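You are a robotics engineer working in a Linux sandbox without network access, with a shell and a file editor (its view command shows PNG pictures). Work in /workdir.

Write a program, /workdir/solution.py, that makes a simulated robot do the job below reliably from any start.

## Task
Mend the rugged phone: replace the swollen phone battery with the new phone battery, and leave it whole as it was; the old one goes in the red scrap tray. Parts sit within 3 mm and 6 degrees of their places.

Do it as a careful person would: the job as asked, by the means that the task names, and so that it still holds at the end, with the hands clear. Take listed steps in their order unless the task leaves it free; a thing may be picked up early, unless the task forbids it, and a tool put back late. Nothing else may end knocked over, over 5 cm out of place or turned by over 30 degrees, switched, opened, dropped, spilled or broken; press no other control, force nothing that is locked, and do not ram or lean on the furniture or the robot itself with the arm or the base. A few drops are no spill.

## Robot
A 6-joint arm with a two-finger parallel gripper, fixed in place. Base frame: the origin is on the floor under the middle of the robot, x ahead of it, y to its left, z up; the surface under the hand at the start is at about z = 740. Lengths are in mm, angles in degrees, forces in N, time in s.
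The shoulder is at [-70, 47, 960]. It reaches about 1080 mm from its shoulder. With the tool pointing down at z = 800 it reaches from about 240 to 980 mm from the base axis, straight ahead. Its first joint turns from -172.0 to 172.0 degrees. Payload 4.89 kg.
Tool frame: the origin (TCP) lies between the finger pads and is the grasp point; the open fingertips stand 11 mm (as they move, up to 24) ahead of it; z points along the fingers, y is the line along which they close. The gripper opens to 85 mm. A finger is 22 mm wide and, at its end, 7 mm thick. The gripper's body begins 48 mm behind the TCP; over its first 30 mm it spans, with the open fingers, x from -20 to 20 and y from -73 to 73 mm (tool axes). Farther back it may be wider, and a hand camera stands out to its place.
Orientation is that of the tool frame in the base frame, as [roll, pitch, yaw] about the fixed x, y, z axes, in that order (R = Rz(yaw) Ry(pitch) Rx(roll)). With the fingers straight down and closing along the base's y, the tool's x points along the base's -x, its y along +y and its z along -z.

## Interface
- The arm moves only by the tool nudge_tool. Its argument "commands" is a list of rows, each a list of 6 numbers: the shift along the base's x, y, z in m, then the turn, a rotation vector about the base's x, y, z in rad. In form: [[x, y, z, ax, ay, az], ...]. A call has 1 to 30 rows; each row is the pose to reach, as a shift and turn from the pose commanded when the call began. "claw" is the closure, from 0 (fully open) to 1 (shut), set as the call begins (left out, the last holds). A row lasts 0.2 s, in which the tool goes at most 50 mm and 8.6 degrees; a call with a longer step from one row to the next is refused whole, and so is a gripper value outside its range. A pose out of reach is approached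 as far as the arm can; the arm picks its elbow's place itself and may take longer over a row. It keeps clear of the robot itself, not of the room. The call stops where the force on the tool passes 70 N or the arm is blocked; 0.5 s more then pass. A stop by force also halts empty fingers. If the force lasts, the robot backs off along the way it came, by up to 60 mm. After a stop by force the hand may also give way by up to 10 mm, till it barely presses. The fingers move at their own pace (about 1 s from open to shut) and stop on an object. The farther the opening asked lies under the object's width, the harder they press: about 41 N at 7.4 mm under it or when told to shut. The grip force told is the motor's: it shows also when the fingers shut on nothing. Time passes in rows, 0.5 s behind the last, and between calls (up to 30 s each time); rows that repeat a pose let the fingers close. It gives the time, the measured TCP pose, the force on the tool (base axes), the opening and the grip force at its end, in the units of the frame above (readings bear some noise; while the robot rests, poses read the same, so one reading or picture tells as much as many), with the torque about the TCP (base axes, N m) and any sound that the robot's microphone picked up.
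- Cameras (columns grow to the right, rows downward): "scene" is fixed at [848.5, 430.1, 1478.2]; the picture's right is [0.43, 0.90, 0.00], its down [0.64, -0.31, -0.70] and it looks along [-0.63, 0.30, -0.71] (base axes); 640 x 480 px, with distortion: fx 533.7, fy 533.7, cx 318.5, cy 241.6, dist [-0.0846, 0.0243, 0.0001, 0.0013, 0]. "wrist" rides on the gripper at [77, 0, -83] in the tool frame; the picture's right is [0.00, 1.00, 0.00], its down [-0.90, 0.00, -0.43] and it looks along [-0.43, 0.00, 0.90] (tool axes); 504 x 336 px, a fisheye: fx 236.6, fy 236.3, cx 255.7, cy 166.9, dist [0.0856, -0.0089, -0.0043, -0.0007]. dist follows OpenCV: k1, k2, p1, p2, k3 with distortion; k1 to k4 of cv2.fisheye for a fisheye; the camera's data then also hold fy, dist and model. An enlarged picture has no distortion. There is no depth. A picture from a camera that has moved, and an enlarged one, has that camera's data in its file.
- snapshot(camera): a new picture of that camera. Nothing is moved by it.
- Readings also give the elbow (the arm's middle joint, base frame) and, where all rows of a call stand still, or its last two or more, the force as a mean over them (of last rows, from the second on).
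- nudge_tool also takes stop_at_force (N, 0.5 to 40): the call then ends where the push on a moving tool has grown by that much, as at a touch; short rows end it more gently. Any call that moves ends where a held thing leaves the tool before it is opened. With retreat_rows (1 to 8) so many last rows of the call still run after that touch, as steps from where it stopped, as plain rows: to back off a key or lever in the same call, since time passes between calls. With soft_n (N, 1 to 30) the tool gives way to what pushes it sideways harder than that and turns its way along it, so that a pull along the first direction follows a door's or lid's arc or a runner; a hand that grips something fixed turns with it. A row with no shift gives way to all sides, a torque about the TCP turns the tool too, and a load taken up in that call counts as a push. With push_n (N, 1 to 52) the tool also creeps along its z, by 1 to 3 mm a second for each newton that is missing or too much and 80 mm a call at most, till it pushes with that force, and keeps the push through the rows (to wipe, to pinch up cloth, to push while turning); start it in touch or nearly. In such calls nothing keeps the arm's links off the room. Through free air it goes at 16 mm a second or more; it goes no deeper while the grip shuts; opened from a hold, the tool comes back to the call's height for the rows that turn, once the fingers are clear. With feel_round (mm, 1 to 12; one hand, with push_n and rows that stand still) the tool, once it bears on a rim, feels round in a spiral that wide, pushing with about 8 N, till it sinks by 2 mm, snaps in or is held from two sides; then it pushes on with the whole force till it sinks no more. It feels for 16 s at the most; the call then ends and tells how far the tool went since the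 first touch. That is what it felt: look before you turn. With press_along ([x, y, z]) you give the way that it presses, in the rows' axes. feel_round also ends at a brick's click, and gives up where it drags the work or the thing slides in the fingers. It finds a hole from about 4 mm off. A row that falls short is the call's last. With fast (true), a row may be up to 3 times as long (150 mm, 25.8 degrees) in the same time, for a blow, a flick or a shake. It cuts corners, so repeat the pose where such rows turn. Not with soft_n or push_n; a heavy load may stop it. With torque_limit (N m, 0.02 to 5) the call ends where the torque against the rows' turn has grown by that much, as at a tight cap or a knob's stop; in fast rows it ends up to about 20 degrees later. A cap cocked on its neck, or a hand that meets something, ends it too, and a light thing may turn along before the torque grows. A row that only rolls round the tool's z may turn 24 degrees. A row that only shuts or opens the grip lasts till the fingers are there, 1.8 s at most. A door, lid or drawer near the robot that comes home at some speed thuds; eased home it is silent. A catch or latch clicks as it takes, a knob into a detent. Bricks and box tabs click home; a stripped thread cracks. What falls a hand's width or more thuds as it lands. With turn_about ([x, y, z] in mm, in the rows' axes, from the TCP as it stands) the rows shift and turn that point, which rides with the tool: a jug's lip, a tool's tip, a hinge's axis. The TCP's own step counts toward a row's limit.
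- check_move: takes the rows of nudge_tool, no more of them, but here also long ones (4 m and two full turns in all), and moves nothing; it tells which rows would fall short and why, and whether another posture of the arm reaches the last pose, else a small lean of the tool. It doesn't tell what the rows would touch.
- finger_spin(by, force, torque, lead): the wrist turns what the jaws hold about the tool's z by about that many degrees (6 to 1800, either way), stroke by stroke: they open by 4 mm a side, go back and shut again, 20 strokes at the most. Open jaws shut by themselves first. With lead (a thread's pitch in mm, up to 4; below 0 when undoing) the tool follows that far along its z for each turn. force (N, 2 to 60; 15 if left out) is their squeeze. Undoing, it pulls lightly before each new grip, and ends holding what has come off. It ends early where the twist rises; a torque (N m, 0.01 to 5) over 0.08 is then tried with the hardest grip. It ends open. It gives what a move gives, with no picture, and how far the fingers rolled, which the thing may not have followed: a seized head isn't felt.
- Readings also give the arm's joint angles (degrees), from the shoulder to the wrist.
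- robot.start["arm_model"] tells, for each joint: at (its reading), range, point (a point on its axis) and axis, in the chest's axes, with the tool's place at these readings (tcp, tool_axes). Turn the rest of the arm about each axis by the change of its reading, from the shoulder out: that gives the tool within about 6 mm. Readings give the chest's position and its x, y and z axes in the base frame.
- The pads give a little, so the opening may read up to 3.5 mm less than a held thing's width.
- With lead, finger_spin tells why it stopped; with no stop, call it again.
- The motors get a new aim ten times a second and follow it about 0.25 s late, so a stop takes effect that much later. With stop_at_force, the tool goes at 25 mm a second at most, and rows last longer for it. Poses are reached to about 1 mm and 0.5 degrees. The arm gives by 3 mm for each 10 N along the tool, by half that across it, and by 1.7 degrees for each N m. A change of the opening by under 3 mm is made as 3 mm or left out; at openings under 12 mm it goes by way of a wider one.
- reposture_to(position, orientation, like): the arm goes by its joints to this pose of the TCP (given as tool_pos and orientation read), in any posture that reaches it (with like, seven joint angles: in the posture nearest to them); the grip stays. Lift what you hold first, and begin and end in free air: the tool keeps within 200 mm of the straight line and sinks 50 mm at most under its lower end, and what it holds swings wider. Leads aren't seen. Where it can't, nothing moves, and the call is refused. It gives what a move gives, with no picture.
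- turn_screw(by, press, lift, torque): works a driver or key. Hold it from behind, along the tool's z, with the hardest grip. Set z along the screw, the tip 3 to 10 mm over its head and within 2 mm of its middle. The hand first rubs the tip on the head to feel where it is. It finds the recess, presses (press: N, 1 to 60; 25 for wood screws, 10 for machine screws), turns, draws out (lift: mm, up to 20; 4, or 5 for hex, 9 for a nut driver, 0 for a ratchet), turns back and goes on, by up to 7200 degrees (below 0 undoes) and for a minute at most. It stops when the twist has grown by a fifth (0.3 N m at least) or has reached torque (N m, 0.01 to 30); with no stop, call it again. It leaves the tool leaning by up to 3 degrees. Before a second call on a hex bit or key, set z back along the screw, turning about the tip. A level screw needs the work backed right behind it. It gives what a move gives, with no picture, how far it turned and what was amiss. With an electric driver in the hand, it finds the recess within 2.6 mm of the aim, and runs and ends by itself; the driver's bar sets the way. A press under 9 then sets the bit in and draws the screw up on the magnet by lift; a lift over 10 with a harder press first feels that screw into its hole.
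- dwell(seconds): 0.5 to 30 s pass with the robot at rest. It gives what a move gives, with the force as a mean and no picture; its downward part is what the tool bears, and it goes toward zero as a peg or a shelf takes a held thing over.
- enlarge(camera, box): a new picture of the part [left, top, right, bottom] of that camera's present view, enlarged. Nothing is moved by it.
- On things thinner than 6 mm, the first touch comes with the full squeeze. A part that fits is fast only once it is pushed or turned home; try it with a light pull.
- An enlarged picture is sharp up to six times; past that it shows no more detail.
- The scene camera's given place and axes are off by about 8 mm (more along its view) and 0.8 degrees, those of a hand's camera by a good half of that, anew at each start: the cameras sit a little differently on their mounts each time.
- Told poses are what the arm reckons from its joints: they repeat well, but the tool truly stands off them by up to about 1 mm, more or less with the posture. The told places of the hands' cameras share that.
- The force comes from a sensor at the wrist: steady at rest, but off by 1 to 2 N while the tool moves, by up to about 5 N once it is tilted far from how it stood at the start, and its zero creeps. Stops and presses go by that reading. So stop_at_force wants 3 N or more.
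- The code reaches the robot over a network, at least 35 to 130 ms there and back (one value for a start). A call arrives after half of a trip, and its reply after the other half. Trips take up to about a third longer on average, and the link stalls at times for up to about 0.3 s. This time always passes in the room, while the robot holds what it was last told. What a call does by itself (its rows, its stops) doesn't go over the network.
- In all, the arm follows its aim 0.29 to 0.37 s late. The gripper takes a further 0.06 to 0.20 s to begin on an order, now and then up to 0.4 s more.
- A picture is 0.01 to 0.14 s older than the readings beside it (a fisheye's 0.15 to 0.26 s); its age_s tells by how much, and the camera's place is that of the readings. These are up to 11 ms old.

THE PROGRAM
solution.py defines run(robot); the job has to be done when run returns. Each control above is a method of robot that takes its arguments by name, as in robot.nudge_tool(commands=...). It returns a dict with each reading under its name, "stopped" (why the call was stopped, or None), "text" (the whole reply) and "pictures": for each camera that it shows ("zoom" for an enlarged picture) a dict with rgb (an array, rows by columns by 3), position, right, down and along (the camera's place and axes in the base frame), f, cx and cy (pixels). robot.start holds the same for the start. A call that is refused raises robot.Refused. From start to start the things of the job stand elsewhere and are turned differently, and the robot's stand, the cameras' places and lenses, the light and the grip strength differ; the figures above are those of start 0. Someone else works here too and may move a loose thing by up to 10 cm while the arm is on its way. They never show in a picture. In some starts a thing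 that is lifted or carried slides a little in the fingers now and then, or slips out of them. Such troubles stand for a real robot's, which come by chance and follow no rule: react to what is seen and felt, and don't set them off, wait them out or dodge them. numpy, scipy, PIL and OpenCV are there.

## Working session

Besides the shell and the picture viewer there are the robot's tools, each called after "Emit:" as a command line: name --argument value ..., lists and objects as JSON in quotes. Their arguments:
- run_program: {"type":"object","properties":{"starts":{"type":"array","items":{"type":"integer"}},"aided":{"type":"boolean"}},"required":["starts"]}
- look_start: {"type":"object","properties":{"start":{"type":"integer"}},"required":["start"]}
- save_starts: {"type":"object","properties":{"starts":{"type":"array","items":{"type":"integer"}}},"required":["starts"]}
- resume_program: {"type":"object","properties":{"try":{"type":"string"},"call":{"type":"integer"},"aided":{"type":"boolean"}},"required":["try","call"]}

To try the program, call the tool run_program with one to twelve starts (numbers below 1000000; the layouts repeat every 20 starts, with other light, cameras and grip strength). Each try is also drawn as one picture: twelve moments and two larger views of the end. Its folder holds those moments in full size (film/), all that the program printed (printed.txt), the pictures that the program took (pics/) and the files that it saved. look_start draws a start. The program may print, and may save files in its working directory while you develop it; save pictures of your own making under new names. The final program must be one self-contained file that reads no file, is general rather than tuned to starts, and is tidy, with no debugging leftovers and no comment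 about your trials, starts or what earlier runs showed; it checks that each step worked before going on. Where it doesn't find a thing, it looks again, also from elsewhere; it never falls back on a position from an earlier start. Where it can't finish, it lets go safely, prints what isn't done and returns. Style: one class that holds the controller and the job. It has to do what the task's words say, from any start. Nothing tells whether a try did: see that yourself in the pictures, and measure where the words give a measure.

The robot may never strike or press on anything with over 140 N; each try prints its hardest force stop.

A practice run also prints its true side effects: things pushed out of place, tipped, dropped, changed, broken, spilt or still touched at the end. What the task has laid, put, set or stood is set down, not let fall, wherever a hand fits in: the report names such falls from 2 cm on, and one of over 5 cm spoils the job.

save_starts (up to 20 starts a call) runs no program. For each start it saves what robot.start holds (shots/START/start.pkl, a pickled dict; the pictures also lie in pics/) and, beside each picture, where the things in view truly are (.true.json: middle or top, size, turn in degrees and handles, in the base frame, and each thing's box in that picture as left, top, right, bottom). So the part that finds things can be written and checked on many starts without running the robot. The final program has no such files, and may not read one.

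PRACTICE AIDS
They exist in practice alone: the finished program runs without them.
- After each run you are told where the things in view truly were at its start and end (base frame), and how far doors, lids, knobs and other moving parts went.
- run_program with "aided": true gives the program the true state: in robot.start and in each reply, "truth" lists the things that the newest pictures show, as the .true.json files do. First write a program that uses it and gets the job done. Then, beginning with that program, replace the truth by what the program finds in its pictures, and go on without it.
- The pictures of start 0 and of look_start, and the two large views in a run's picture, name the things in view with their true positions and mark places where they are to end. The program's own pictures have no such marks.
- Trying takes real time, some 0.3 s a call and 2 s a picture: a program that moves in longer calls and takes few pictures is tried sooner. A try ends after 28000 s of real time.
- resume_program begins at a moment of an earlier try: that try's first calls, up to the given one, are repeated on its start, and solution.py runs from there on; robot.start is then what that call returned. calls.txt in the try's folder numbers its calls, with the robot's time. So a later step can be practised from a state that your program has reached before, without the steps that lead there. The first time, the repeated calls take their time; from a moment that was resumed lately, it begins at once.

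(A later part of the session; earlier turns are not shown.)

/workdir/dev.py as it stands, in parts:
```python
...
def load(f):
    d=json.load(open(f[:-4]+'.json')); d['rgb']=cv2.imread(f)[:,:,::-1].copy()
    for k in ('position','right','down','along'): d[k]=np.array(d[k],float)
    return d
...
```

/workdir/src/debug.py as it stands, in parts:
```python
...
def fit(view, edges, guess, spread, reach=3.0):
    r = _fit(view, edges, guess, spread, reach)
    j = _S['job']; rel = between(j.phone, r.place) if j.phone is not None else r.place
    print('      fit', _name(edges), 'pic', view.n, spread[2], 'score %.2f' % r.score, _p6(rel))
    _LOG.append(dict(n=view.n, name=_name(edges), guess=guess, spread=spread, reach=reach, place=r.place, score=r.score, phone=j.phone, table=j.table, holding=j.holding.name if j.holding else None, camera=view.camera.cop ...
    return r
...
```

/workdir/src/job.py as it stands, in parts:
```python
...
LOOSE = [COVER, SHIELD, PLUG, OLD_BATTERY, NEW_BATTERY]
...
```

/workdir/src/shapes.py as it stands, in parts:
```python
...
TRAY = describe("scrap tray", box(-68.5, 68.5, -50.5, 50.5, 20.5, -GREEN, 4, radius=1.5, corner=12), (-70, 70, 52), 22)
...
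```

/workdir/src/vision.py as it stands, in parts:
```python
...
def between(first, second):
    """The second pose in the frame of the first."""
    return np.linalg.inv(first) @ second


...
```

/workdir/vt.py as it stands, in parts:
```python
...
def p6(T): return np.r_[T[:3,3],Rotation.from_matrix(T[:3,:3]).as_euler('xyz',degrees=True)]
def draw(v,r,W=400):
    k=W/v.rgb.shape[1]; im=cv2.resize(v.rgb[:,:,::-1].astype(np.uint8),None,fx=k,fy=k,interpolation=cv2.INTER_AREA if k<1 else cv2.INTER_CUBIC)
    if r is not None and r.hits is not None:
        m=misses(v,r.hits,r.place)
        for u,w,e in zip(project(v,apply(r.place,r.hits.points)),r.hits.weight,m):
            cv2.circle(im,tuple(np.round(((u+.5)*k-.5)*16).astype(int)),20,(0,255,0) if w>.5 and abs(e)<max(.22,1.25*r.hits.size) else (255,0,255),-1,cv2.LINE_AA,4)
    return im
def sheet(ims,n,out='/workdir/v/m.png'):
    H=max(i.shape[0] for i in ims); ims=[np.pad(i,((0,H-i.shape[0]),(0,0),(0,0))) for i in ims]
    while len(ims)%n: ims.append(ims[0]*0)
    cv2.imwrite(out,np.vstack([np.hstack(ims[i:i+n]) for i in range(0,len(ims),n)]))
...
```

```bash
cd /workdir; sed -n 1,260p runs/010_start12/printed.txt | cut -c1-190
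```

```text
      fit back cover pic 0 10 score 0.98 [303.15, 602.18, 762.15, 0.03, 0.01, 0.4]
      fit back cover pic 0 10 score 0.32 [336.82, 601.88, 762.59, -0.05, -0.0, 179.79]
      fit back cover pic 0 10 score 0.36 [276.62, 602.88, 761.91, -0.01, -0.0, -0.73]
      fit back cover pic 0 10 score 0.46 [431.0, 820.4, 760.9, 0.06, 0.03, 5.56]
      fit back cover pic 0 10 score 0.29 [371.74, 602.78, 761.59, 0.01, -0.01, 9.75]
      fit back cover pic 1 10 score 1.00 [303.22, 603.72, 758.06, -0.07, 0.08, 0.54]
    #3 t5 [302.9, 603.8, 1060.0, 0.2, -0.1, 0.4] err [-0.3, 0.1, 0.0] F [0.8, 0.0, -0.2] op 85.2 0.1 j6 55.8  
      fit back cover pic 2 10 score 1.00 [315.85, 596.34, 758.86, -0.03, 0.15, 0.46]
      fit back cover pic 3 10 score 1.00 [315.85, 596.48, 758.85, 0.07, 0.18, 0.47]
  > calibrate
    #6 t6 [315.7, 597.0, 1059.8, 0.2, -0.0, 0.4] err [-0.1, 0.5, -0.2] F [-0.6, -0.2, 0.2] op 14.1 0.0 j6 54.5  
    #7 t9 [316.0, 597.2, 833.3, 0.2, -0.0, 0.4] err [0.2, 0.7, -0.5] F [0.2, 0.1, 0.6] op 14.1 0.0 j6 54.5  
    #8 t12 [315.7, 596.8, 813.5, 0.2, -0.0, 0.4] err [0.0, 0.0, 0.0] F [0.0, -0.4, 1.2] op 14.1 0.2 j6 54.5 stopped in row 11: the force on the tool changed by as much as was asked; the comm
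    #9 t13 [315.8, 597.1, 940.6, 0.3, -0.1, 0.4] err [0.1, 0.3, 0.1] F [0.3, 0.0, -0.4] op 14.1 0.0 j6 54.5  
    #10 t15 [285.7, 596.0, 940.5, -0.2, -0.1, 0.4] err [-0.1, -0.2, 0.0] F [0.0, 0.2, 0.0] op 85.2 0.1 j6 56.8  
      fit back cover pic 4 10 score 1.00 [315.45, 595.94, 758.8, 0.22, 0.04, 0.47]
      fit back cover pic 4 10 score 1.00 [315.45, 595.96, 758.8, 0.32, 0.03, 0.47]
    #12 t18 [315.5, 606.6, 940.5, 0.0, -0.1, 90.8] err [-0.3, 0.1, 0.0] F [0.5, 0.2, -0.1] op 85.2 0.2 j6 -35.4  
    #13 t20 [315.6, 606.2, 869.9, 0.0, -0.1, 90.8] err [-0.2, -0.3, -0.6] F [-0.1, -0.1, 1.2] op 85.2 0.1 j6 -35.4  
      fit back cover pic 5 10 score 1.00 [310.58, 598.57, 758.35, 0.03, 0.24, 0.5]
      fit back cover pic 5 10 score 1.00 [310.58, 598.57, 758.34, 0.02, 0.24, 0.5]
    #15 t23 [306.1, 596.3, 870.0, -0.1, -0.2, -179.5] err [0.3, -0.1, -0.5] F [0.6, 1.3, 0.6] op 85.2 0.1 j6 -125.0  
      fit back cover pic 6 10 score 1.00 [306.64, 593.59, 758.42, -0.3, -0.05, 0.49]
      fit back cover pic 6 10 score 1.00 [306.64, 593.56, 758.43, -0.48, -0.07, 0.49]
    #17 t25 [305.9, 596.4, 940.9, -0.1, -0.2, -179.5] err [0.1, 0.0, 0.4] F [0.4, -0.6, -0.3] op 85.2 0.1 j6 -124.9  
    #18 t26 [286.4, 595.8, 940.5, -0.1, -0.2, -179.5] err [0.6, -0.4, 0.0] F [0.6, 0.2, 0.3] op 85.2 0.0 j6 -123.5  
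      fit back cover pic 7 10 score 1.00 [306.75, 593.72, 758.33, -0.28, -0.06, 0.46]
      fit back cover pic 7 10 score 1.00 [306.74, 593.69, 758.35, -0.42, -0.07, 0.47]
    #20 t31 [320.5, 596.5, 940.0, -0.2, -0.0, 24.2] err [-0.1, -0.0, -0.5] F [-0.3, 0.2, 0.2] op 85.2 0.1 j6 30.4  
    #21 t32 [325.3, 595.8, 940.3, -0.2, 0.0, 0.4] err [-0.5, -0.8, -0.2] F [0.0, 0.6, -0.1] op 85.2 0.0 j6 53.8  
    #22 t34 [325.9, 596.3, 850.2, -0.2, -0.0, 0.5] err [0.1, -0.3, -0.3] F [0.0, 0.1, 0.3] op 85.2 0.1 j6 53.7  
      fit back cover pic 8 10 score 1.00 [315.53, 594.68, 758.64, 0.17, -0.01, 0.46]
      fit back cover pic 8 10 score 1.00 [315.53, 594.68, 758.62, 0.21, -0.02, 0.46]
  CALIB mount [1.77, -2.09, -5.52, 0.02, -0.74, 0.97] phone [311.15, 594.31, 762.5, 0.0, 0.0, -0.73]
  > free_spots back cover
    #24 t36 [14.22, 1.87, 237.8, -0.2, -0.1, 1.23] err [-0.4, -0.6, -0.2] F [-0.7, 0.1, 0.4] op 85.2 0.0 j6 53.7  
    #25 t38 [19.82, -170.17, 237.6, -0.3, -0.1, 0.23] err [-0.2, -0.2, -0.4] F [0.0, 0.0, -0.2] op 85.2 0.1 j6 42.8  
  SPOTS [[-0.0, -130.0], [60.0, -128.0], [-60.0, -130.0], [120.0, -126.0]]
  > observe back cover
    #27 t40 [10.05, -0.18, 237.4, -0.4, 0.0, 0.23] err [0.0, -0.2, -0.6] F [0.0, -0.6, 0.3] op 85.2 0.0 j6 55.0  
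    #28 t42 [10.05, -0.48, 108.1, -0.3, -0.1, 0.23] err [0.0, -0.5, -0.4] F [0.2, -0.3, 0.5] op 85.2 0.0 j6 55.0  
      fit back cover pic 10 10 score 1.00 [0.06, 0.1, 0.01, 0.02, 0.02, 0.0]
      fit back cover pic 10 0.15 score 1.00 [0.07, 0.09, 0.0, 0.0, 0.0, 0.0]
  > pick back cover
    #30 t44 [0.55, -0.0, 108.1, -0.3, -0.1, 0.23] err [0.5, -0.1, -0.4] F [0.5, -0.4, 0.2] op 44.4 0.1 j6 55.7  
    #31 t46 [-0.05, -0.41, 55.7, -0.3, -0.1, 0.23] err [-0.1, -0.5, -0.4] F [-0.3, -0.3, 0.5] op 44.4 0.0 j6 55.7  
    #32 t47 [-0.05, -0.51, 55.7, -0.3, -0.1, 0.23] err [-0.1, -0.6, -0.4] F [-0.5, -0.5, 0.5] op 44.4 0.1 j6 55.7  
    #33 t48 [-0.26, 0.39, 55.5, -0.3, -0.1, 0.23] err [-0.4, -0.1, -0.6] F [0.2, -0.2, 0.7] op 44.4 0.0 j6 55.8  
    #34 t50 [-0.16, 0.59, 39.8, -0.3, -0.1, 0.23] err [-0.3, 0.1, -0.3] F [0.0, -0.6, 0.1] op 44.4 0.1 j6 55.8  
    #35 t53 [-0.16, 0.49, 39.9, -0.3, -0.1, 0.23] err [-0.3, -0.0, -0.2] F [-0.1, -0.3, 0.6] op 34.8 38.0 j6 55.8  
    #36 t55 [0.04, 0.79, 50.0, -0.3, -0.1, 0.23] err [-0.1, 0.3, -0.1] F [0.0, 0.3, -1.0] op 34.8 38.0 j6 55.8  heard: pop
  > set_down
    #37 t56 [0.14, 0.39, 58.4, -0.3, -0.1, 0.23] err [-0.0, -0.1, -0.5] F [0.0, 0.5, -0.2] op 34.8 37.8 j6 55.8  
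    #38 t58 [0.21, -130.12, 58.6, -0.5, -0.1, 0.23] err [0.4, -0.3, -0.3] F [0.4, 0.2, -0.4] op 34.8 37.4 j6 47.7  
    #39 t60 [0.11, -130.12, 27.8, -0.5, -0.1, 0.23] err [0.3, -0.3, -0.1] F [0.4, -0.2, -0.2] op 34.8 37.9 j6 47.7  
    #40 t63 [-0.09, -130.12, 17.8, -0.5, -0.1, 0.23] err [0.0, 0.0, 0.0] F [-0.4, 0.3, 0.7] op 34.8 37.4 j6 47.7 stopped in row 10: the force on the tool changed by as much as was asked; the
  > release
    #41 t65 [-0.09, -130.12, 17.8, -0.5, -0.1, 0.23] err [0.0, 0.0, 0.0] F [-0.2, 0.1, 1.0] op 43.5 0.1 j6 47.7  
    #42 t66 [-0.38, -130.53, 49.7, -0.5, -0.1, 0.23] err [-0.3, -0.4, -0.1] F [0.2, 0.0, 0.5] op 43.5 0.1 j6 47.7  
  > observe back cover
    #43 t68 [-0.29, -130.13, 86.3, -0.4, -0.1, 0.23] err [-0.2, 0.0, -0.1] F [-0.1, -0.6, -0.3] op 43.5 0.1 j6 47.7  
    #44 t69 [10.22, -130.79, 86.5, 0.0, -0.1, 0.23] err [0.1, -0.3, 0.1] F [-0.9, -0.4, -0.5] op 84.9 0.1 j6 46.6  
      fit back cover pic 11 10 score 1.00 [0.33, -130.7, -22.52, 0.03, -0.11, 0.03]
      fit back cover pic 11 0.15 score 1.00 [0.26, -130.71, -22.02, 0.0, 0.0, 0.04]
Done: take off the back cover.
    #46 t70 [10.12, -130.79, 88.4, 0.0, -0.1, 0.23] err [-0.0, -0.3, 0.4] F [0.1, 0.5, -0.3] op 84.9 0.1 j6 46.6  
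  > free_spots connector shield
    #47 t72 [10.12, -130.59, 238.4, 0.1, -0.1, 0.23] err [-0.0, -0.1, 0.4] F [-0.4, -0.5, 0.3] op 84.9 0.0 j6 46.7  
    #48 t74 [19.82, -170.07, 238.1, 0.0, -0.1, 0.23] err [-0.2, -0.1, 0.1] F [-0.3, -0.2, 0.1] op 84.9 0.1 j6 42.7  
  SPOTS [[-118.0, -120.0], [124.0, -116.0], [-156.0, -68.0], [184.0, -106.0]]
  > observe connector shield
    #50 t76 [-10.26, 0.26, 237.8, -0.1, -0.1, 0.23] err [0.0, 0.3, -0.2] F [0.2, 0.4, 0.3] op 84.9 0.0 j6 56.5  
    #51 t78 [-10.06, 0.26, 60.9, 0.0, -0.1, 0.23] err [0.2, 0.3, 0.1] F [-0.4, 0.4, 0.3] op 84.9 0.1 j6 56.4  
      fit connector shield pic 13 10 score 0.99 [-21.12, 0.01, 0.35, 0.53, 0.11, 0.12]
      lettering 0.91
      lettering 0.26
      fit connector shield pic 13 0.15 score 0.97 [-20.94, -0.04, 0.02, 0.0, -0.0, -0.11]
      lettering 0.92
      lettering 0.25
  > pick connector shield
    #53 t80 [-22.65, -0.4, 60.8, 0.0, -0.1, 0.23] err [0.3, -0.4, 0.0] F [0.4, -0.2, 0.4] op 66.0 0.1 j6 57.3  
    #54 t81 [-22.65, -0.5, 37.5, 0.0, -0.1, 0.23] err [0.3, -0.5, -0.1] F [0.0, 0.0, 1.1] op 66.0 0.0 j6 57.3  
    #55 t83 [-22.65, -0.5, 37.6, 0.0, -0.1, 0.23] err [0.3, -0.5, 0.0] F [0.0, -0.4, 1.1] op 66.0 0.0 j6 57.3  
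    #56 t84 [-22.45, -0.4, 25.6, 0.0, -0.1, 0.23] err [0.5, -0.4, 0.5] F [0.8, 0.2, 0.7] op 66.0 0.0 j6 57.3  
    #57 t87 [-22.46, 0.1, 26.0, 0.2, -0.2, 0.23] err [0.5, 0.1, 0.9] F [3.2, -0.2, 2.8] op 57.3 37.2 j6 57.4  
    #58 t89 [-22.66, 0.1, 34.8, 0.2, -0.1, -0.27] err [0.3, 0.1, -0.3] F [0.2, 0.1, -0.6] op 57.3 36.5 j6 57.8  heard: pop
  > set_down
    #59 t90 [-22.75, -0.2, 45.1, 0.2, -0.1, -0.27] err [0.2, -0.2, 0.1] F [0.0, 0.2, -0.2] op 57.3 37.5 j6 57.8  
    #60 t92 [-118.93, -119.94, 45.0, 0.1, -0.1, 0.23] err [0.6, 0.2, 0.0] F [0.2, 0.9, 0.7] op 57.3 37.3 j6 59.4  
    #61 t94 [-119.23, -119.55, 14.1, 0.1, -0.1, 0.23] err [0.3, 0.6, 0.1] F [0.1, -0.3, 1.1] op 57.3 37.2 j6 59.4  
    #62 t97 [-119.13, -119.74, 3.8, 0.1, -0.1, 0.23] err [0.0, 0.0, 0.0] F [0.5, 0.0, 0.4] op 57.3 36.8 j6 59.4 stopped in row 10: the force on the tool changed by as much as was asked; the 
  > release
    #63 t99 [-119.13, -119.74, 3.9, 0.1, -0.1, 0.23] err [0.0, 0.0, 0.1] F [0.1, 0.4, -0.2] op 65.1 0.0 j6 59.4  
    #64 t100 [-118.93, -119.84, 20.4, 0.2, -0.1, 0.23] err [0.2, -0.1, -0.4] F [-0.2, 0.2, 0.0] op 65.1 0.1 j6 59.4  
  > observe connector shield
    #65 t101 [-119.83, -120.05, 58.2, 0.2, -0.1, 0.23] err [-0.7, -0.3, 0.2] F [0.3, 0.1, -0.4] op 65.1 0.0 j6 59.4  
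    #66 t103 [-108.23, -119.7, 58.3, 0.1, -0.1, 0.23] err [-0.6, 0.0, 0.3] F [-0.6, 0.5, 0.1] op 85.2 0.1 j6 58.3  
    #67 t104 [-108.03, -119.9, 53.2, 0.1, -0.1, 0.23] err [-0.4, -0.2, 0.2] F [0.0, 0.2, 0.8] op 85.2 0.0 j6 58.3  
      fit connector shield pic 14 10 score 0.95 [-117.56, -120.0, -22.57, -0.02, 0.76, -0.14]
      lettering 0.92
      lettering 0.25
      fit connector shield pic 14 0.15 score 0.97 [-117.63, -119.96, -22.03, 0.0, 0.01, -0.05]
      lettering 0.92
      lettering 0.26
Done: take off the connector shield.
    #69 t106 [-108.13, -119.7, 87.6, 0.2, -0.1, 0.23] err [-0.5, 0.0, -0.4] F [-0.1, 0.0, -0.2] op 85.2 0.1 j6 58.3  
  > free_spots battery connector
    #70 t108 [-108.33, -120.01, 238.0, 0.2, -0.1, 0.23] err [-0.7, -0.3, 0.0] F [-0.4, 0.5, -0.2] op 85.2 0.1 j6 58.2  
    #71 t110 [18.93, -170.68, 238.2, 0.1, -0.1, 0.23] err [-1.1, -0.7, 0.2] F [0.0, -0.4, -0.4] op 85.2 0.1 j6 42.6  
  SPOTS [[118.5, -96.0], [-177.5, -48.0], [120.5, -156.0], [-179.5, -108.0]]
  > observe battery connector
    #73 t112 [-16.66, 0.28, 237.8, 0.0, -0.1, 0.23] err [-0.7, 0.3, -0.2] F [0.9, 0.2, -0.4] op 85.2 0.2 j6 56.9  
    #74 t114 [-16.74, -0.93, 53.1, 0.1, -0.1, 0.23] err [-0.8, -0.9, 0.1] F [0.5, 0.3, 0.5] op 85.2 0.1 j6 56.8  
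      fit battery connector pic 16 10 score 0.97 [-27.27, -0.36, 0.14, 0.29, 0.01, -0.05]
      fit battery connector pic 16 0.15 score 0.97 [-27.19, -0.41, 0.0, 0.0, -0.0, -0.07]
  > pick battery connector
    #76 t115 [-16.35, -0.22, 57.8, 0.2, -0.1, 0.23] err [-0.4, -0.2, -0.2] F [-0.1, 0.3, -0.1] op 85.2 0.1 j6 56.8  
    #77 t117 [-27.85, -0.37, 58.0, 0.2, -0.1, 0.23] err [-0.2, 0.0, 0.0] F [0.6, 0.2, 0.1] op 26.7 0.1 j6 57.8  
    #78 t118 [-27.95, -0.47, 39.8, 0.2, -0.1, 0.23] err [-0.3, -0.1, -0.2] F [0.6, 0.3, 0.2] op 26.7 0.2 j6 57.8  
    #79 t119 [-27.95, -0.37, 39.9, 0.2, -0.1, 0.23] err [-0.3, 0.0, -0.1] F [0.8, 0.1, 0.2] op 26.7 0.0 j6 57.8  
    #80 t121 [-27.85, -0.37, 28.6, 0.2, -0.1, 0.23] err [-0.2, 0.0, -0.1] F [0.2, 0.2, 0.8] op 26.7 0.1 j6 57.8  
    #81 t123 [-27.96, 0.03, 28.7, 0.2, -0.1, 0.23] err [-0.3, 0.4, 0.0] F [0.1, 3.1, 0.8] op 18.0 38.0 j6 57.7  
    #82 t125 [-27.95, -0.67, 38.2, 0.2, -0.1, 0.23] err [-0.3, -0.3, -0.5] F [0.9, 0.0, -0.5] op 18.0 37.7 j6 57.7  heard: pop
  > set_down
    #83 t126 [-27.75, -0.67, 47.5, 0.2, -0.1, 0.23] err [-0.1, -0.3, -0.2] F [-0.4, 0.2, 0.5] op 18.0 37.4 j6 57.7  
    #84 t128 [117.69, -96.61, 47.7, 0.2, -0.1, 0.73] err [-0.0, -0.5, 0.0] F [-0.1, 0.4, 0.5] op 18.0 37.7 j6 40.9  
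    #85 t131 [117.79, -96.61, 16.7, 0.2, -0.1, 0.63] err [0.1, -0.5, 0.0] F [0.4, -0.2, 0.5] op 18.0 37.9 j6 40.9  
    #86 t133 [118.09, -96.51, 6.7, 0.2, -0.1, 0.73] err [0.0, 0.0, 0.0] F [0.4, 0.1, 0.5] op 18.0 37.8 j6 40.9 stopped in row 10: the force on the tool changed by as much as was asked; the c
  > release
    #87 t135 [118.09, -96.51, 6.7, 0.2, -0.1, 0.73] err [0.0, 0.0, 0.0] F [0.3, -0.6, 0.3] op 26.1 0.0 j6 40.9  
    #88 t136 [117.79, -96.81, 21.1, 0.2, -0.1, 0.73] err [-0.3, -0.3, -0.6] F [-0.6, 0.4, -0.1] op 26.1 0.0 j6 40.9  
  > observe battery connector
    #89 t138 [117.79, -96.81, 57.3, 0.2, -0.1, 0.73] err [-0.3, -0.3, -0.7] F [-0.1, 0.5, -0.4] op 26.1 0.0 j6 40.9  
    #90 t139 [127.89, -96.08, 58.0, 0.2, -0.1, 0.23] err [-1.0, 0.3, 0.0] F [-0.5, 0.1, 0.4] op 81.3 0.0 j6 40.8  
    #91 t140 [127.79, -96.19, 53.1, 0.2, -0.1, 0.23] err [-1.1, 0.2, 0.1] F [0.3, 0.3, 0.3] op 85.2 0.1 j6 40.8  
      fit battery connector pic 17 10 score 1.00 [118.64, -97.16, -22.28, 0.18, -0.14, 0.26]
      fit battery connector pic 17 0.15 score 1.00 [118.49, -97.19, -22.0, 0.0, 0.0, 0.27]
Done: unplug the battery connector.
    #93 t141 [127.69, -96.19, 87.9, 0.2, -0.1, 0.23] err [-1.2, 0.2, -0.1] F [-0.1, 0.4, 0.2] op 85.2 0.1 j6 40.8  
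  > observe scrap tray
  > search scrap tray
      fit scrap tray pic 18 10 score 0.51 [133.41, 225.82, -24.8, -0.01, 0.01, 1.77]
      fit scrap tray pic 18 10 score 0.77 [214.31, 27.71, -22.2, 0.01, 0.01, 1.95]
      fit scrap tray pic 18 10 score 0.38 [266.67, 29.26, -22.27, 0.0, -0.02, -178.48]
      fit scrap tray pic 18 10 score 0.45 [92.95, 224.05, -23.93, -0.01, -0.02, 1.39]
      fit scrap tray pic 18 10 score 0.26 [-13.4, -111.18, -21.87, 0.01, -0.0, -178.02]
      fit scrap tray pic 19 10 score 0.74 [214.53, 27.05, -22.33, -0.01, 0.05, 1.41]
    #96 t144 [127.99, -96.18, 208.1, 0.2, -0.1, 0.23] err [-0.9, 0.2, 0.1] F [-0.4, 0.5, -0.4] op 85.2 0.0 j6 40.8  
    #97 t146 [233.32, 26.77, 207.8, -0.1, 0.0, -0.27] err [-1.2, -0.3, -0.2] F [0.1, 0.0, 0.0] op 85.2 0.2 j6 43.1  
      fit scrap tray pic 20 10 score 1.00 [224.5, 18.1, -21.62, 0.0, -0.05, 179.99]
      fit scrap tray pic 20 10 score 0.56 [259.62, 18.15, -21.51, 0.0, 0.01, 0.16]
      fit scrap tray pic 20 10 score 0.47 [193.61, 18.11, -21.52, 0.0, -0.01, -0.02]
      fit scrap tray pic 20 10 score 0.48 [167.77, 17.93, -21.7, 0.01, 0.01, -179.67]
      fit scrap tray pic 20 10 score 0.34 [242.66, 45.64, -21.86, 0.0, -0.02, -90.33]
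      fit scrap tray pic 21 10 score 1.00 [224.72, 18.24, -22.29, -0.01, -0.09, -179.98]
    #100 t147 [233.63, 18.68, 207.4, -0.1, 0.0, -0.27] err [-1.1, 0.5, -0.6] F [0.0, 0.4, 0.6] op 85.2 0.1 j6 42.6  
    #101 t149 [234.54, 17.89, 81.3, -0.1, 0.0, -0.27] err [-0.2, -0.3, -0.7] F [-0.3, 0.1, 0.9] op 85.2 0.0 j6 42.6  
      fit scrap tray pic 22 10 score 1.00 [224.84, 17.8, -22.28, -0.11, -0.07, -179.99]
      fit scrap tray pic 22 0.15 score 1.00 [224.81, 17.79, -22.02, -0.0, -0.01, -180.0]
  > observe swollen battery
    #103 t151 [33.25, -0.09, 64.5, -0.1, 0.0, -0.27] err [-0.5, -0.1, -0.1] F [0.0, -0.1, 0.4] op 85.2 0.0 j6 53.7  
      fit swollen battery pic 23 10 score 0.91 [23.32, 0.42, -1.94, -0.05, 0.77, 0.01]
      fit swollen battery pic 23 0.15 score 0.72 [23.13, 0.37, -0.01, -0.0, -0.01, 0.1]
  > pick swollen battery
    #105 t153 [23.05, 0.28, 64.3, -0.1, 0.5, -0.27] err [-0.8, -0.2, -0.3] F [0.1, 0.2, 0.1] op 55.2 0.1 j6 54.3  
    #106 t154 [22.94, 0.68, 34.8, -0.1, 0.5, -0.27] err [-0.9, 0.2, -0.0] F [0.3, 0.3, 0.5] op 55.2 0.0 j6 54.3  
    #107 t156 [22.94, 0.68, 34.9, -0.1, 0.5, -0.27] err [-0.9, 0.2, 0.1] F [-0.1, 0.2, 0.1] op 55.2 0.0 j6 54.3  
    #108 t157 [22.94, 0.58, 34.8, -0.1, 0.5, -0.27] err [-1.5, 0.3, -0.0] F [-0.1, 0.0, 0.3] op 55.2 0.0 j6 54.3  
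    #109 t158 [24.34, 0.7, 34.6, -0.1, 0.5, -0.27] err [-0.7, 0.5, -0.2] F [-0.1, 0.3, 0.4] op 55.2 0.1 j6 54.3  
    #110 t160 [24.25, -0.3, 21.5, -0.1, 0.5, -0.27] err [-0.6, -0.5, -0.3] F [0.3, 0.2, 1.0] op 55.2 0.0 j6 54.2  
    #111 t162 [24.14, 0.4, 21.7, -0.1, 0.5, -0.27] err [-0.7, 0.2, -0.1] F [-0.4, 0.0, 0.4] op 46.5 37.5 j6 54.2  
    #112 t164 [24.35, 0.3, 31.1, -0.1, 0.5, -0.27] err [-0.7, 0.1, -0.7] F [-0.2, 0.7, -0.8] op 46.5 36.9 j6 54.2  
  > set_down
    #113 t165 [24.14, 0.5, 42.2, -0.1, 0.5, -0.27] err [-0.9, 0.3, -0.4] F [-0.2, 0.0, -0.9] op 46.5 37.2 j6 54.2  
    #114 t168 [224.74, 17.66, 42.0, 0.3, -0.5, -0.27] err [-0.6, -0.1, -0.6] F [-0.4, 0.8, -0.5] op 46.5 36.8 j6 43.1  
    #115 t170 [224.84, 17.46, 15.5, 0.3, -0.6, -0.27] err [-0.5, -0.3, -0.1] F [-0.6, -0.2, -0.7] op 46.5 36.6 j6 43.1  
    #116 t173 [224.94, 17.77, 4.6, 0.2, -0.5, -0.27] err [0.0, 0.0, 0.0] F [-0.3, 0.4, 1.5] op 46.5 36.8 j6 43.1 stopped in row 10: the force on the tool changed by as much as was asked; the
  > release
    #117 t174 [224.94, 17.77, 4.7, 0.2, -0.5, -0.27] err [0.0, 0.0, 0.1] F [0.0, -0.2, 0.9] op 54.0 0.0 j6 43.1  
    #118 t176 [224.74, 17.66, 18.7, 0.2, -0.5, -0.27] err [-0.2, -0.1, 0.1] F [-0.1, 0.5, 0.6] op 54.0 0.0 j6 43.1  
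  > observe swollen battery
    #119 t177 [224.54, 17.66, 58.2, 0.3, -0.5, -0.27] err [-0.4, -0.1, 0.2] F [-0.5, 0.6, -0.5] op 54.0 0.0 j6 43.1  
    #120 t178 [234.24, 17.39, 58.2, -0.3, 0.0, -0.27] err [-0.3, -0.5, 0.2] F [-0.9, 0.2, 0.2] op 85.2 0.0 j6 42.6  
    #121 t180 [234.03, 18.38, 53.1, -0.3, 0.0, -0.27] err [-0.5, 0.5, 0.1] F [-0.2, -0.4, 0.3] op 85.2 0.1 j6 42.7  
      fit swollen battery pic 24 10 score 0.92 [224.3, 17.31, -20.15, 0.04, 0.7, -0.43]
      fit swollen battery pic 24 0.15 score 0.69 [225.05, 17.4, -21.98, -0.0, -0.01, -0.39]
      fit swollen battery pic 24 0.15 score 0.59 [223.99, 17.23, -18.02, 0.0, 0.0, -0.39]
  > observe scrap tray
    #123 t181 [234.03, 18.38, 81.7, -0.3, 0.0, -0.27] err [-0.5, 0.5, -0.6] F [-0.5, 0.3, 0.4] op 85.2 0.1 j6 42.7  
    #124 t182 [233.93, 18.28, 81.5, -0.3, 0.0, -0.27] err [-0.9, 0.5, -0.8] F [-0.3, 0.1, 0.2] op 85.2 0.1 j6 42.7  
      fit scrap tray pic 25 10 score 1.00 [224.59, 17.97, -22.2, -0.1, -0.08, -179.99]
      fit scrap tray pic 25 0.15 score 1.00 [224.57, 17.97, -22.02, -0.0, -0.01, -180.0]
Done: put the swollen battery in the scrap tray.
    #126 t183 [234.54, 17.69, 87.5, -0.3, 0.0, -0.27] err [-0.3, -0.1, -0.5] F [-0.8, 0.3, -0.1] op 85.2 0.0 j6 42.6  
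  > free_spots new battery
    #127 t186 [234.14, 17.68, 238.2, -0.3, 0.0, -0.27] err [-0.7, -0.1, 0.2] F [-0.4, 0.0, 0.3] op 85.2 0.0 j6 42.6  
    #128 t188 [19.62, -169.97, 238.2, -0.3, 0.0, -0.27] err [-0.4, 0.0, 0.2] F [0.3, 0.5, 0.7] op 85.2 0.1 j6 43.3  
  SPOTS [[-200.0, -62.0], [148.0, -164.0], [16.0, -232.0], [-200.0, -122.0]]
  > observe new battery
  > search new battery
      fit new battery pic 27 10 score 0.50 [214.92, 30.37, -21.72, 0.08, -0.0, 1.02]
      fit new battery pic 27 10 score 0.55 [182.15, 255.96, -23.73, 0.01, 0.0, 85.41]
      fit new battery pic 27 10 score 0.55 [183.45, 274.04, -22.52, 0.01, 0.0, 86.91]
      fit new battery pic 27 10 score 0.52 [27.5, 131.14, -22.03, 0.04, 0.0, -20.27]
      fit new battery pic 27 10 score 0.32 [164.0, 210.18, -22.48, 0.02, -0.02, 1.59]
      fit new battery pic 28 10 score 0.27 [183.81, 273.57, -23.59, 0.01, -0.0, 86.98]
      fit new battery pic 29 10 score 0.26 [182.27, 258.14, -25.38, 0.03, 0.01, 85.3]
    #133 t194 [19.39, 20.04, 207.4, -0.3, 0.0, -0.27] err [-0.6, 0.0, -0.6] F [0.0, -0.3, 0.5] op 85.2 0.1 j6 55.8  
      fit new battery pic 30 10 score 0.77 [37.57, 123.13, -20.29, -0.02, -0.02, -19.98]
      fit new battery pic 30 10 score 0.48 [-54.7, 0.55, -24.39, -0.0, 0.01, -89.1]
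      fit new battery pic 30 10 score 0.33 [86.73, -4.25, -26.32, -0.04, 0.01, -93.9]
      fit new battery pic 30 10 score 0.56 [48.18, 151.18, -24.36, 0.03, 0.0, 159.93]
      fit new battery pic 30 10 score 0.34 [54.88, 117.68, -22.08, -0.01, -0.0, -20.14]
      fit new battery pic 31 10 score 1.00 [38.13, 124.2, -22.37, -0.0, -0.0, -19.91]
    #136 t196 [46.51, 120.59, 207.2, -0.2, 0.1, -20.17] err [-1.0, -0.2, -0.8] F [0.5, 0.3, 0.4] op 85.2 0.0 j6 78.2  
    #137 t198 [47.0, 121.0, 52.8, -0.0, 0.1, -20.17] err [-0.5, 0.2, -0.2] F [-0.3, 0.3, 0.8] op 85.2 0.0 j6 78.1  
      fit new battery pic 32 10 score 0.77 [34.64, 124.08, -18.01, -1.56, 3.0, -19.47]
      fit new battery pic 32 0.15 score 0.73 [35.65, 124.26, -18.01, 0.0, 0.01, -19.95]
  > pick new battery
    #139 t199 [47.1, 121.1, 58.1, -0.0, 0.1, -20.17] err [-0.4, 0.3, 0.1] F [-0.4, -0.1, -0.3] op 85.2 0.0 j6 78.1  
    #140 t200 [35.57, 123.85, 58.2, -0.0, 0.0, -20.17] err [-0.1, -0.4, 0.2] F [-0.1, 0.1, -0.4] op 55.2 0.1 j6 79.0  
    #141 t201 [35.17, 123.85, 18.2, -0.0, 0.1, -20.17] err [-0.5, -0.4, -0.6] F [-0.1, 0.7, 0.7] op 55.2 0.1 j6 79.0  
    #142 t202 [35.27, 123.85, 18.3, -0.0, 0.1, -20.17] err [-0.4, -0.4, -0.5] F [0.1, 0.7, 1.1] op 55.2 0.1 j6 79.0  
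    #143 t204 [35.16, 124.15, 5.8, -0.0, 0.1, -20.17] err [-0.5, -0.1, 0.0] F [0.1, 0.0, 0.6] op 55.2 0.1 j6 79.0  
    #144 t207 [35.56, 124.25, 10.1, 0.2, -0.0, -20.07] err [-0.1, -0.0, 4.3] F [-1.3, -1.4, 10.0] op 0.0 28.3 j6 79.0  
    #145 t210 [35.56, 124.15, 9.8, 0.1, 0.0, -20.07] err [-0.1, -0.1, 4.0] F [-0.1, 1.1, 0.2] op 55.2 0.2 j6 79.0  
Trying again: the fingers didn't close on the new battery.
    #146 t211 [35.56, 124.25, 88.2, 0.2, -0.0, -20.07] err [-0.1, -0.0, 0.2] F [-0.1, 0.5, 0.3] op 55.2 0.0 j6 79.0  
  > free_spots new battery
    #147 t213 [35.17, 123.85, 237.8, 0.2, -0.0, -20.07] err [-0.5, -0.4, -0.2] F [0.1, 0.0, 0.3] op 55.2 0.0 j6 79.0  
    #148 t216 [19.22, -169.68, 237.4, -0.2, -0.1, -0.17] err [-0.8, 0.3, -0.6] F [0.1, 0.2, 0.6] op 85.2 0.0 j6 43.3  
  SPOTS [[-200.0, -62.0], [148.0, -166.0], [-0.0, -234.0], [-200.0, -122.0]]
  > observe new battery
    #150 t218 [44.41, 120.37, 238.0, -0.4, 0.2, -20.17] err [-0.6, -0.5, 0.0] F [-0.1, 0.1, 0.0] op 85.2 0.0 j6 78.3  
    #151 t221 [44.71, 120.77, 52.7, -0.2, 0.2, -20.17] err [-0.3, -0.1, -0.3] F [-0.6, 0.5, 1.5] op 85.2 0.0 j6 78.2  
      fit new battery pic 34 10 score 0.05 [35.98, 124.59, -19.31, -0.22, 1.93, -20.64]
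  > search new battery
    #153 t223 [44.71, 120.67, 208.2, -0.2, 0.2, -20.17] err [-0.3, -0.2, 0.2] F [-0.8, 0.6, 0.0] op 85.2 0.0 j6 78.3  
    #154 t225 [55.4, 90.3, 207.7, -0.2, 0.3, -0.37] err [-0.2, 0.3, -0.3] F [-0.7, 1.2, 0.3] op 85.2 0.1 j6 56.6  
      fit new battery pic 35 10 score 0.77 [44.6, 143.55, -18.54, -0.01, -0.02, -20.34]
      fit new battery pic 35 10 score 0.38 [-57.37, -2.58, -23.64, 0.02, -0.0, -89.45]
      fit new battery pic 35 10 score 0.35 [85.33, -6.92, -20.81, -0.0, -0.01, -89.9]
      fit new battery pic 35 10 score 0.33 [61.62, 138.25, -21.65, -0.0, -0.0, -20.31]
      fit new battery pic 35 10 score 0.38 [29.05, 150.23, -21.52, -0.0, -0.0, -20.26]
      fit new battery pic 36 10 score 1.00 [45.56, 144.82, -22.52, -0.07, -0.02, -20.02]
    #157 t227 [54.64, 141.6, 207.4, -0.4, 0.1, -20.17] err [-0.3, 0.2, -0.6] F [-0.2, -0.8, 0.3] op 85.2 0.1 j6 78.5  
    #158 t228 [54.84, 141.8, 52.9, -0.3, 0.2, -20.17] err [-0.1, 0.4, -0.1] F [0.4, -0.1, 1.0] op 85.2 0.0 j6 78.4  
      fit new battery pic 37 10 score 0.78 [42.41, 144.39, -17.9, -1.32, 3.15, -19.63]
      fit new battery pic 37 0.15 score 0.72 [43.48, 144.54, -18.01, 0.0, 0.0, -20.09]
  > pick new battery
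    #160 t230 [54.84, 141.7, 58.3, -0.3, 0.2, -20.17] err [-0.1, 0.3, 0.3] F [0.3, -0.2, 0.2] op 85.2 0.0 j6 78.4  
    #161 t231 [43.6, 144.46, 58.0, -0.3, 0.2, -20.17] err [0.1, -0.1, 0.0] F [-0.3, -0.2, 0.3] op 55.2 0.0 j6 79.2  
    #162 t232 [43.61, 144.26, 18.8, -0.3, 0.2, -20.17] err [0.1, -0.3, 0.0] F [0.1, 0.5, 0.9] op 55.2 0.0 j6 79.2  
    #163 t234 [43.61, 144.26, 18.9, -0.3, 0.2, -20.17] err [0.1, -0.3, 0.1] F [0.4, 0.4, 0.5] op 55.2 0.0 j6 79.2  
    #164 t236 [43.7, 144.56, 5.8, -0.3, 0.2, -20.17] err [0.2, 0.0, 0.0] F [-0.3, -0.1, 0.7] op 55.2 0.0 j6 79.2  
    #165 t238 [43.19, 145.25, 10.1, -0.1, 0.1, -20.17] err [-0.3, 0.7, 4.3] F [-0.2, -1.6, 9.5] op 0.0 28.1 j6 79.3  
    #166 t241 [43.19, 145.15, 9.6, -0.2, 0.1, -20.17] err [-0.3, 0.6, 3.8] F [0.3, -0.1, 0.2] op 55.2 0.0 j6 79.3  
Trying again: the fingers didn't close on the new battery.
    #167 t243 [43.11, 144.25, 88.0, -0.2, 0.1, -20.17] err [-0.4, -0.3, 0.0] F [0.1, 0.5, 0.1] op 55.2 0.1 j6 79.3  
  > free_spots new battery
```

View /workdir/runs/010_start12/film.png

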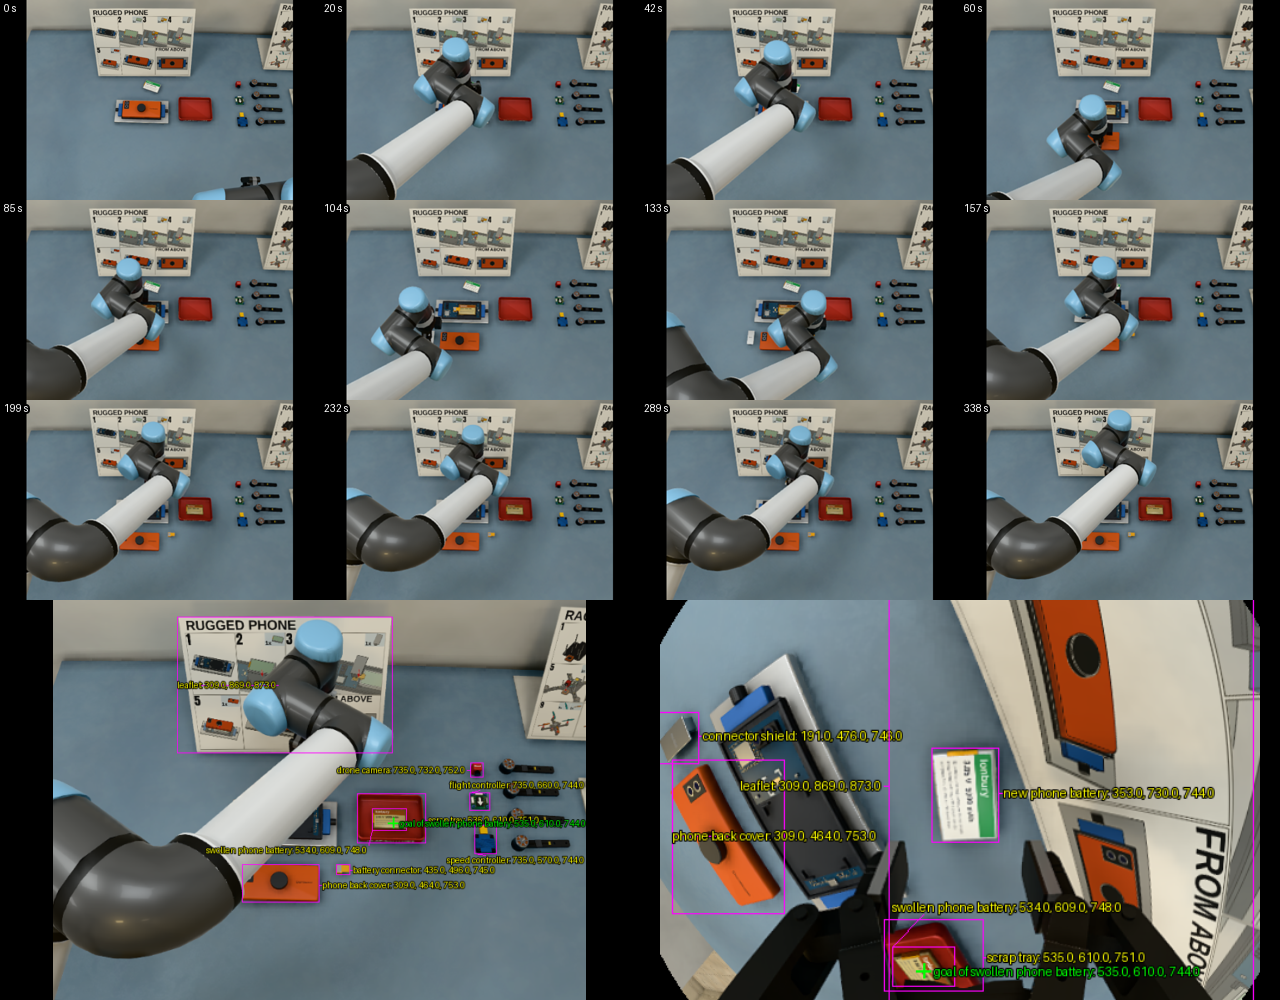

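```bash
cd /workdir; cat vt.py; cat tune.py | head -80; ls runs/010_start12
```

```text
import json, glob, sys, time
R_=lambda n: open('/workdir/src/%s.py'%n).read(); exec(R_('vision').replace('#SHAPES',R_('shapes'))+R_('vision2')+R_('job'))
np.set_printoptions(suppress=True,precision=2,linewidth=200)
def loadv(f,dl=np.zeros(6),opening=85):
    d=json.load(open(f[:-4]+'.json')); R=np.c_[d['right'],d['down'],d['along']]; u,_,v=np.linalg.svd(R)
    cam=np.eye(4); cam[:3,:3]=u@v; cam[:3,3]=d['position']
    M=np.eye(4); M[:3,:3]=np.array([[0,1,0],[-.9034,0,-.4288],[-.4288,0,.9034]]).T; M[:3,3]=[75.8,-.73,-83]
    return SimpleNamespace(rgb=cv2.imread(f)[:,:,::-1].astype(np.float32),camera=cam@pose(dl[:3],dl[3:]),told=cam,f=d['f'],centre=np.array([d['cx'],d['cy']]),tool=cam@np.linalg.inv(M),opening=opening,tip=np.interp(opening,[0,20,28,36.3,46.5,60.9,70.5,85.2],[24,24,23.6,23,21.7,18.7,16.1,11]))
def p6(T): return np.r_[T[:3,3],Rotation.from_matrix(T[:3,:3]).as_euler('xyz',degrees=True)]
def draw(v,r,W=400):
    k=W/v.rgb.shape[1]; im=cv2.resize(v.rgb[:,:,::-1].astype(np.uint8),None,fx=k,fy=k,interpolation=cv2.INTER_AREA if k<1 else cv2.INTER_CUBIC)
    if r is not None and r.hits is not None:
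        m=misses(v,r.hits,r.place)
        for u,w,e in zip(project(v,apply(r.place,r.hits.points)),r.hits.weight,m):
            cv2.circle(im,tuple(np.round(((u+.5)*k-.5)*16).astype(int)),20,(0,255,0) if w>.5 and abs(e)<max(.22,1.25*r.hits.size) else (255,0,255),-1,cv2.LINE_AA,4)
    return im
def sheet(ims,n,out='/workdir/v/m.png'):
    H=max(i.shape[0] for i in ims); ims=[np.pad(i,((0,H-i.shape[0]),(0,0),(0,0))) for i in ims]
    while len(ims)%n: ims.append(ims[0]*0)
    cv2.imwrite(out,np.vstack([np.hstack(ims[i:i+n]) for i in range(0,len(ims),n)]))
def groups(E):
    g=np.r_[0,np.cumsum((np.linalg.norm(np.diff(E[:,3:6],axis=0),axis=1)>.5)|(np.abs(np.diff(E[:,2]))>.01))]; return g
from vt import *
from scipy.optimize import least_squares
def tune(make, x0, views, spread, names=None, prior=1.0, rounds=3):
    x=np.array(x0,float); x0=x.copy(); places=[T for v,T in views]
    for it in range(rounds):
        E=make(x); fits=[fit(v,E,T,spread,1.2) for (v,T) in views]
        def pts(v,E,place,idx):
            eye=apply(np.linalg.inv(place),v.camera[:3,3]); E=E[idx]; al=np.cross([0,0,1],E[:,3:6]); o=np.cross(al,eye-E[:,:3]); o/=np.linalg.norm(o,axis=1,keepdims=True); return E[:,:3]+E[:,9:]*o
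        base=[np.r_[between(T,f.place)[:3,3],turn_of(between(T,f.place))] for (v,T),f in zip(views,fits)]
        def res(q):
            E=make(q[:len(x)]); out=[(q[:len(x)]-x0)/prior*.3]
            for i,((v,T),f) in enumerate(zip(views,fits)):
                p=q[len(x)+6*i:][:6]; h=f.hits; P=T@pose(p[:3],p[3:])
                out+= [((project(v,apply(P,pts(v,E,P,h.index)))-h.pixels)*h.normal).sum(1)*h.size*h.weight, p/np.array(spread)*.3]
            return np.concatenate(out)
        r=least_squares(res,np.r_[x,np.ravel(base)],loss='soft_l1',f_scale=.1,max_nfev=15); x=r.x[:len(x)]
        print(x, 'scores',np.mean([f.score for f in fits]).round(2))
    return x
def N(start,end,z,colour,count,radius=0):
    return line(start,end,z,colour,np.linalg.norm(np.subtract(end,start))/count,radius)
def B(x0,x1,y0,y1,z,col,nx,ny,radius=0,c=.5,sides='SENW'):
    ends = {"S": ((x0 + c, y0), (x1 - c, y0)), "E": ((x1, y0 + c), (x1, y1 - c)), "N": ((x1 - c, y1), (x0 + c, y1)), "W": ((x0, y1 - c), (x0, y0 + c))}
    return np.vstack([N(*ends[s],z,col,nx if s in 'SN' else ny,radius) for s in sides])
def cover(q):
    r,zt,bx0,bx1,by0,bz,kr,kf,kz,by1=q
    return np.vstack([B(-78+r,78-r,-36+r,36-r,zt-r,WARM,28,12,r,4),B(bx0,bx1,by0,by1,bz,-WARM,8,14),ring(0,0,kr-kf,kz-kf,-WARM,36,kf)])
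if __name__=='__main__':
    dl=np.load('dl12.npy'); P='runs/009_start12/pics/%03d_zoom.png'
    V=[(loadv(P%i,dl),level(382,397.2,740)) for i in (193,195,197,200,202)]+[(loadv('runs/004_start12/pics/%03d_zoom.png'%i,dl),level(310,594.5,762)) for i in (3,7)]
    tune(cover,[3,15.6,-72,-52,-3,15.8,17.5,1.5,27,33],V,[3,3,.2,.1,.1,3])
calls.txt
film
film.png
log.pkl
pics
printed.txt
solution.py
```

```bash
cd /workdir; cat >> vt.py <<'E'
import pickle
def loadlog(d):
    import os
    d=d if os.path.isdir(d) else glob.glob('/workdir/runs/%03d_*'%int(d))[0]
    V,L=pickle.load(open(d+'/log.pkl','rb'))
    return {n:SimpleNamespace(**{**v,'rgb':cv2.imdecode(v['rgb'],1).astype(np.float32),'n':n}) for n,v in V.items()},L
THINGS={t.name:t for t in LOOSE+[TRAY]}
E
cat > show.py <<'E'
from vt import *
V,L=loadlog(sys.argv[1]); ims=[]
for n in map(int,sys.argv[2:]):
    es=[e for e in L if e['n']==n]; r=None
    if es:
        e=max(es,key=lambda e:e['score']); V[n].camera=e['camera']; r=fit(V[n],THINGS[e['name']].edges,e['guess'],e['spread'],e['reach']); print(n,e['name'],r.score,p6(between(e['phone'],r.place)) if e['phone'] is not None else p6(r.place))
    im=draw(V[n],r,500); cv2.putText(im,str(n),(5,20),0,.7,(0,255,255),2); ims.append(im)
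sheet(ims,min(3,len(ims)))
E
python3 show.py 10 31 32 23 24 13 16
```

```text
31 new battery 1.0 [ 38.13 124.2  -22.37  -0.    -0.   -19.91]
32 new battery 0.7739130434782608 [ 34.64 124.08 -18.01  -1.56   3.   -19.47]
23 swollen battery 0.9052863295154295 [23.32  0.42 -1.94 -0.05  0.77  0.01]
24 swollen battery 0.9157331952606422 [224.3   17.31 -20.15   0.04   0.7   -0.43]
13 connector shield 0.9905660377358491 [-21.12   0.01   0.35   0.53   0.11   0.12]
16 battery connector 0.9675965495569255 [-27.27  -0.36   0.14   0.29   0.01  -0.05]
```

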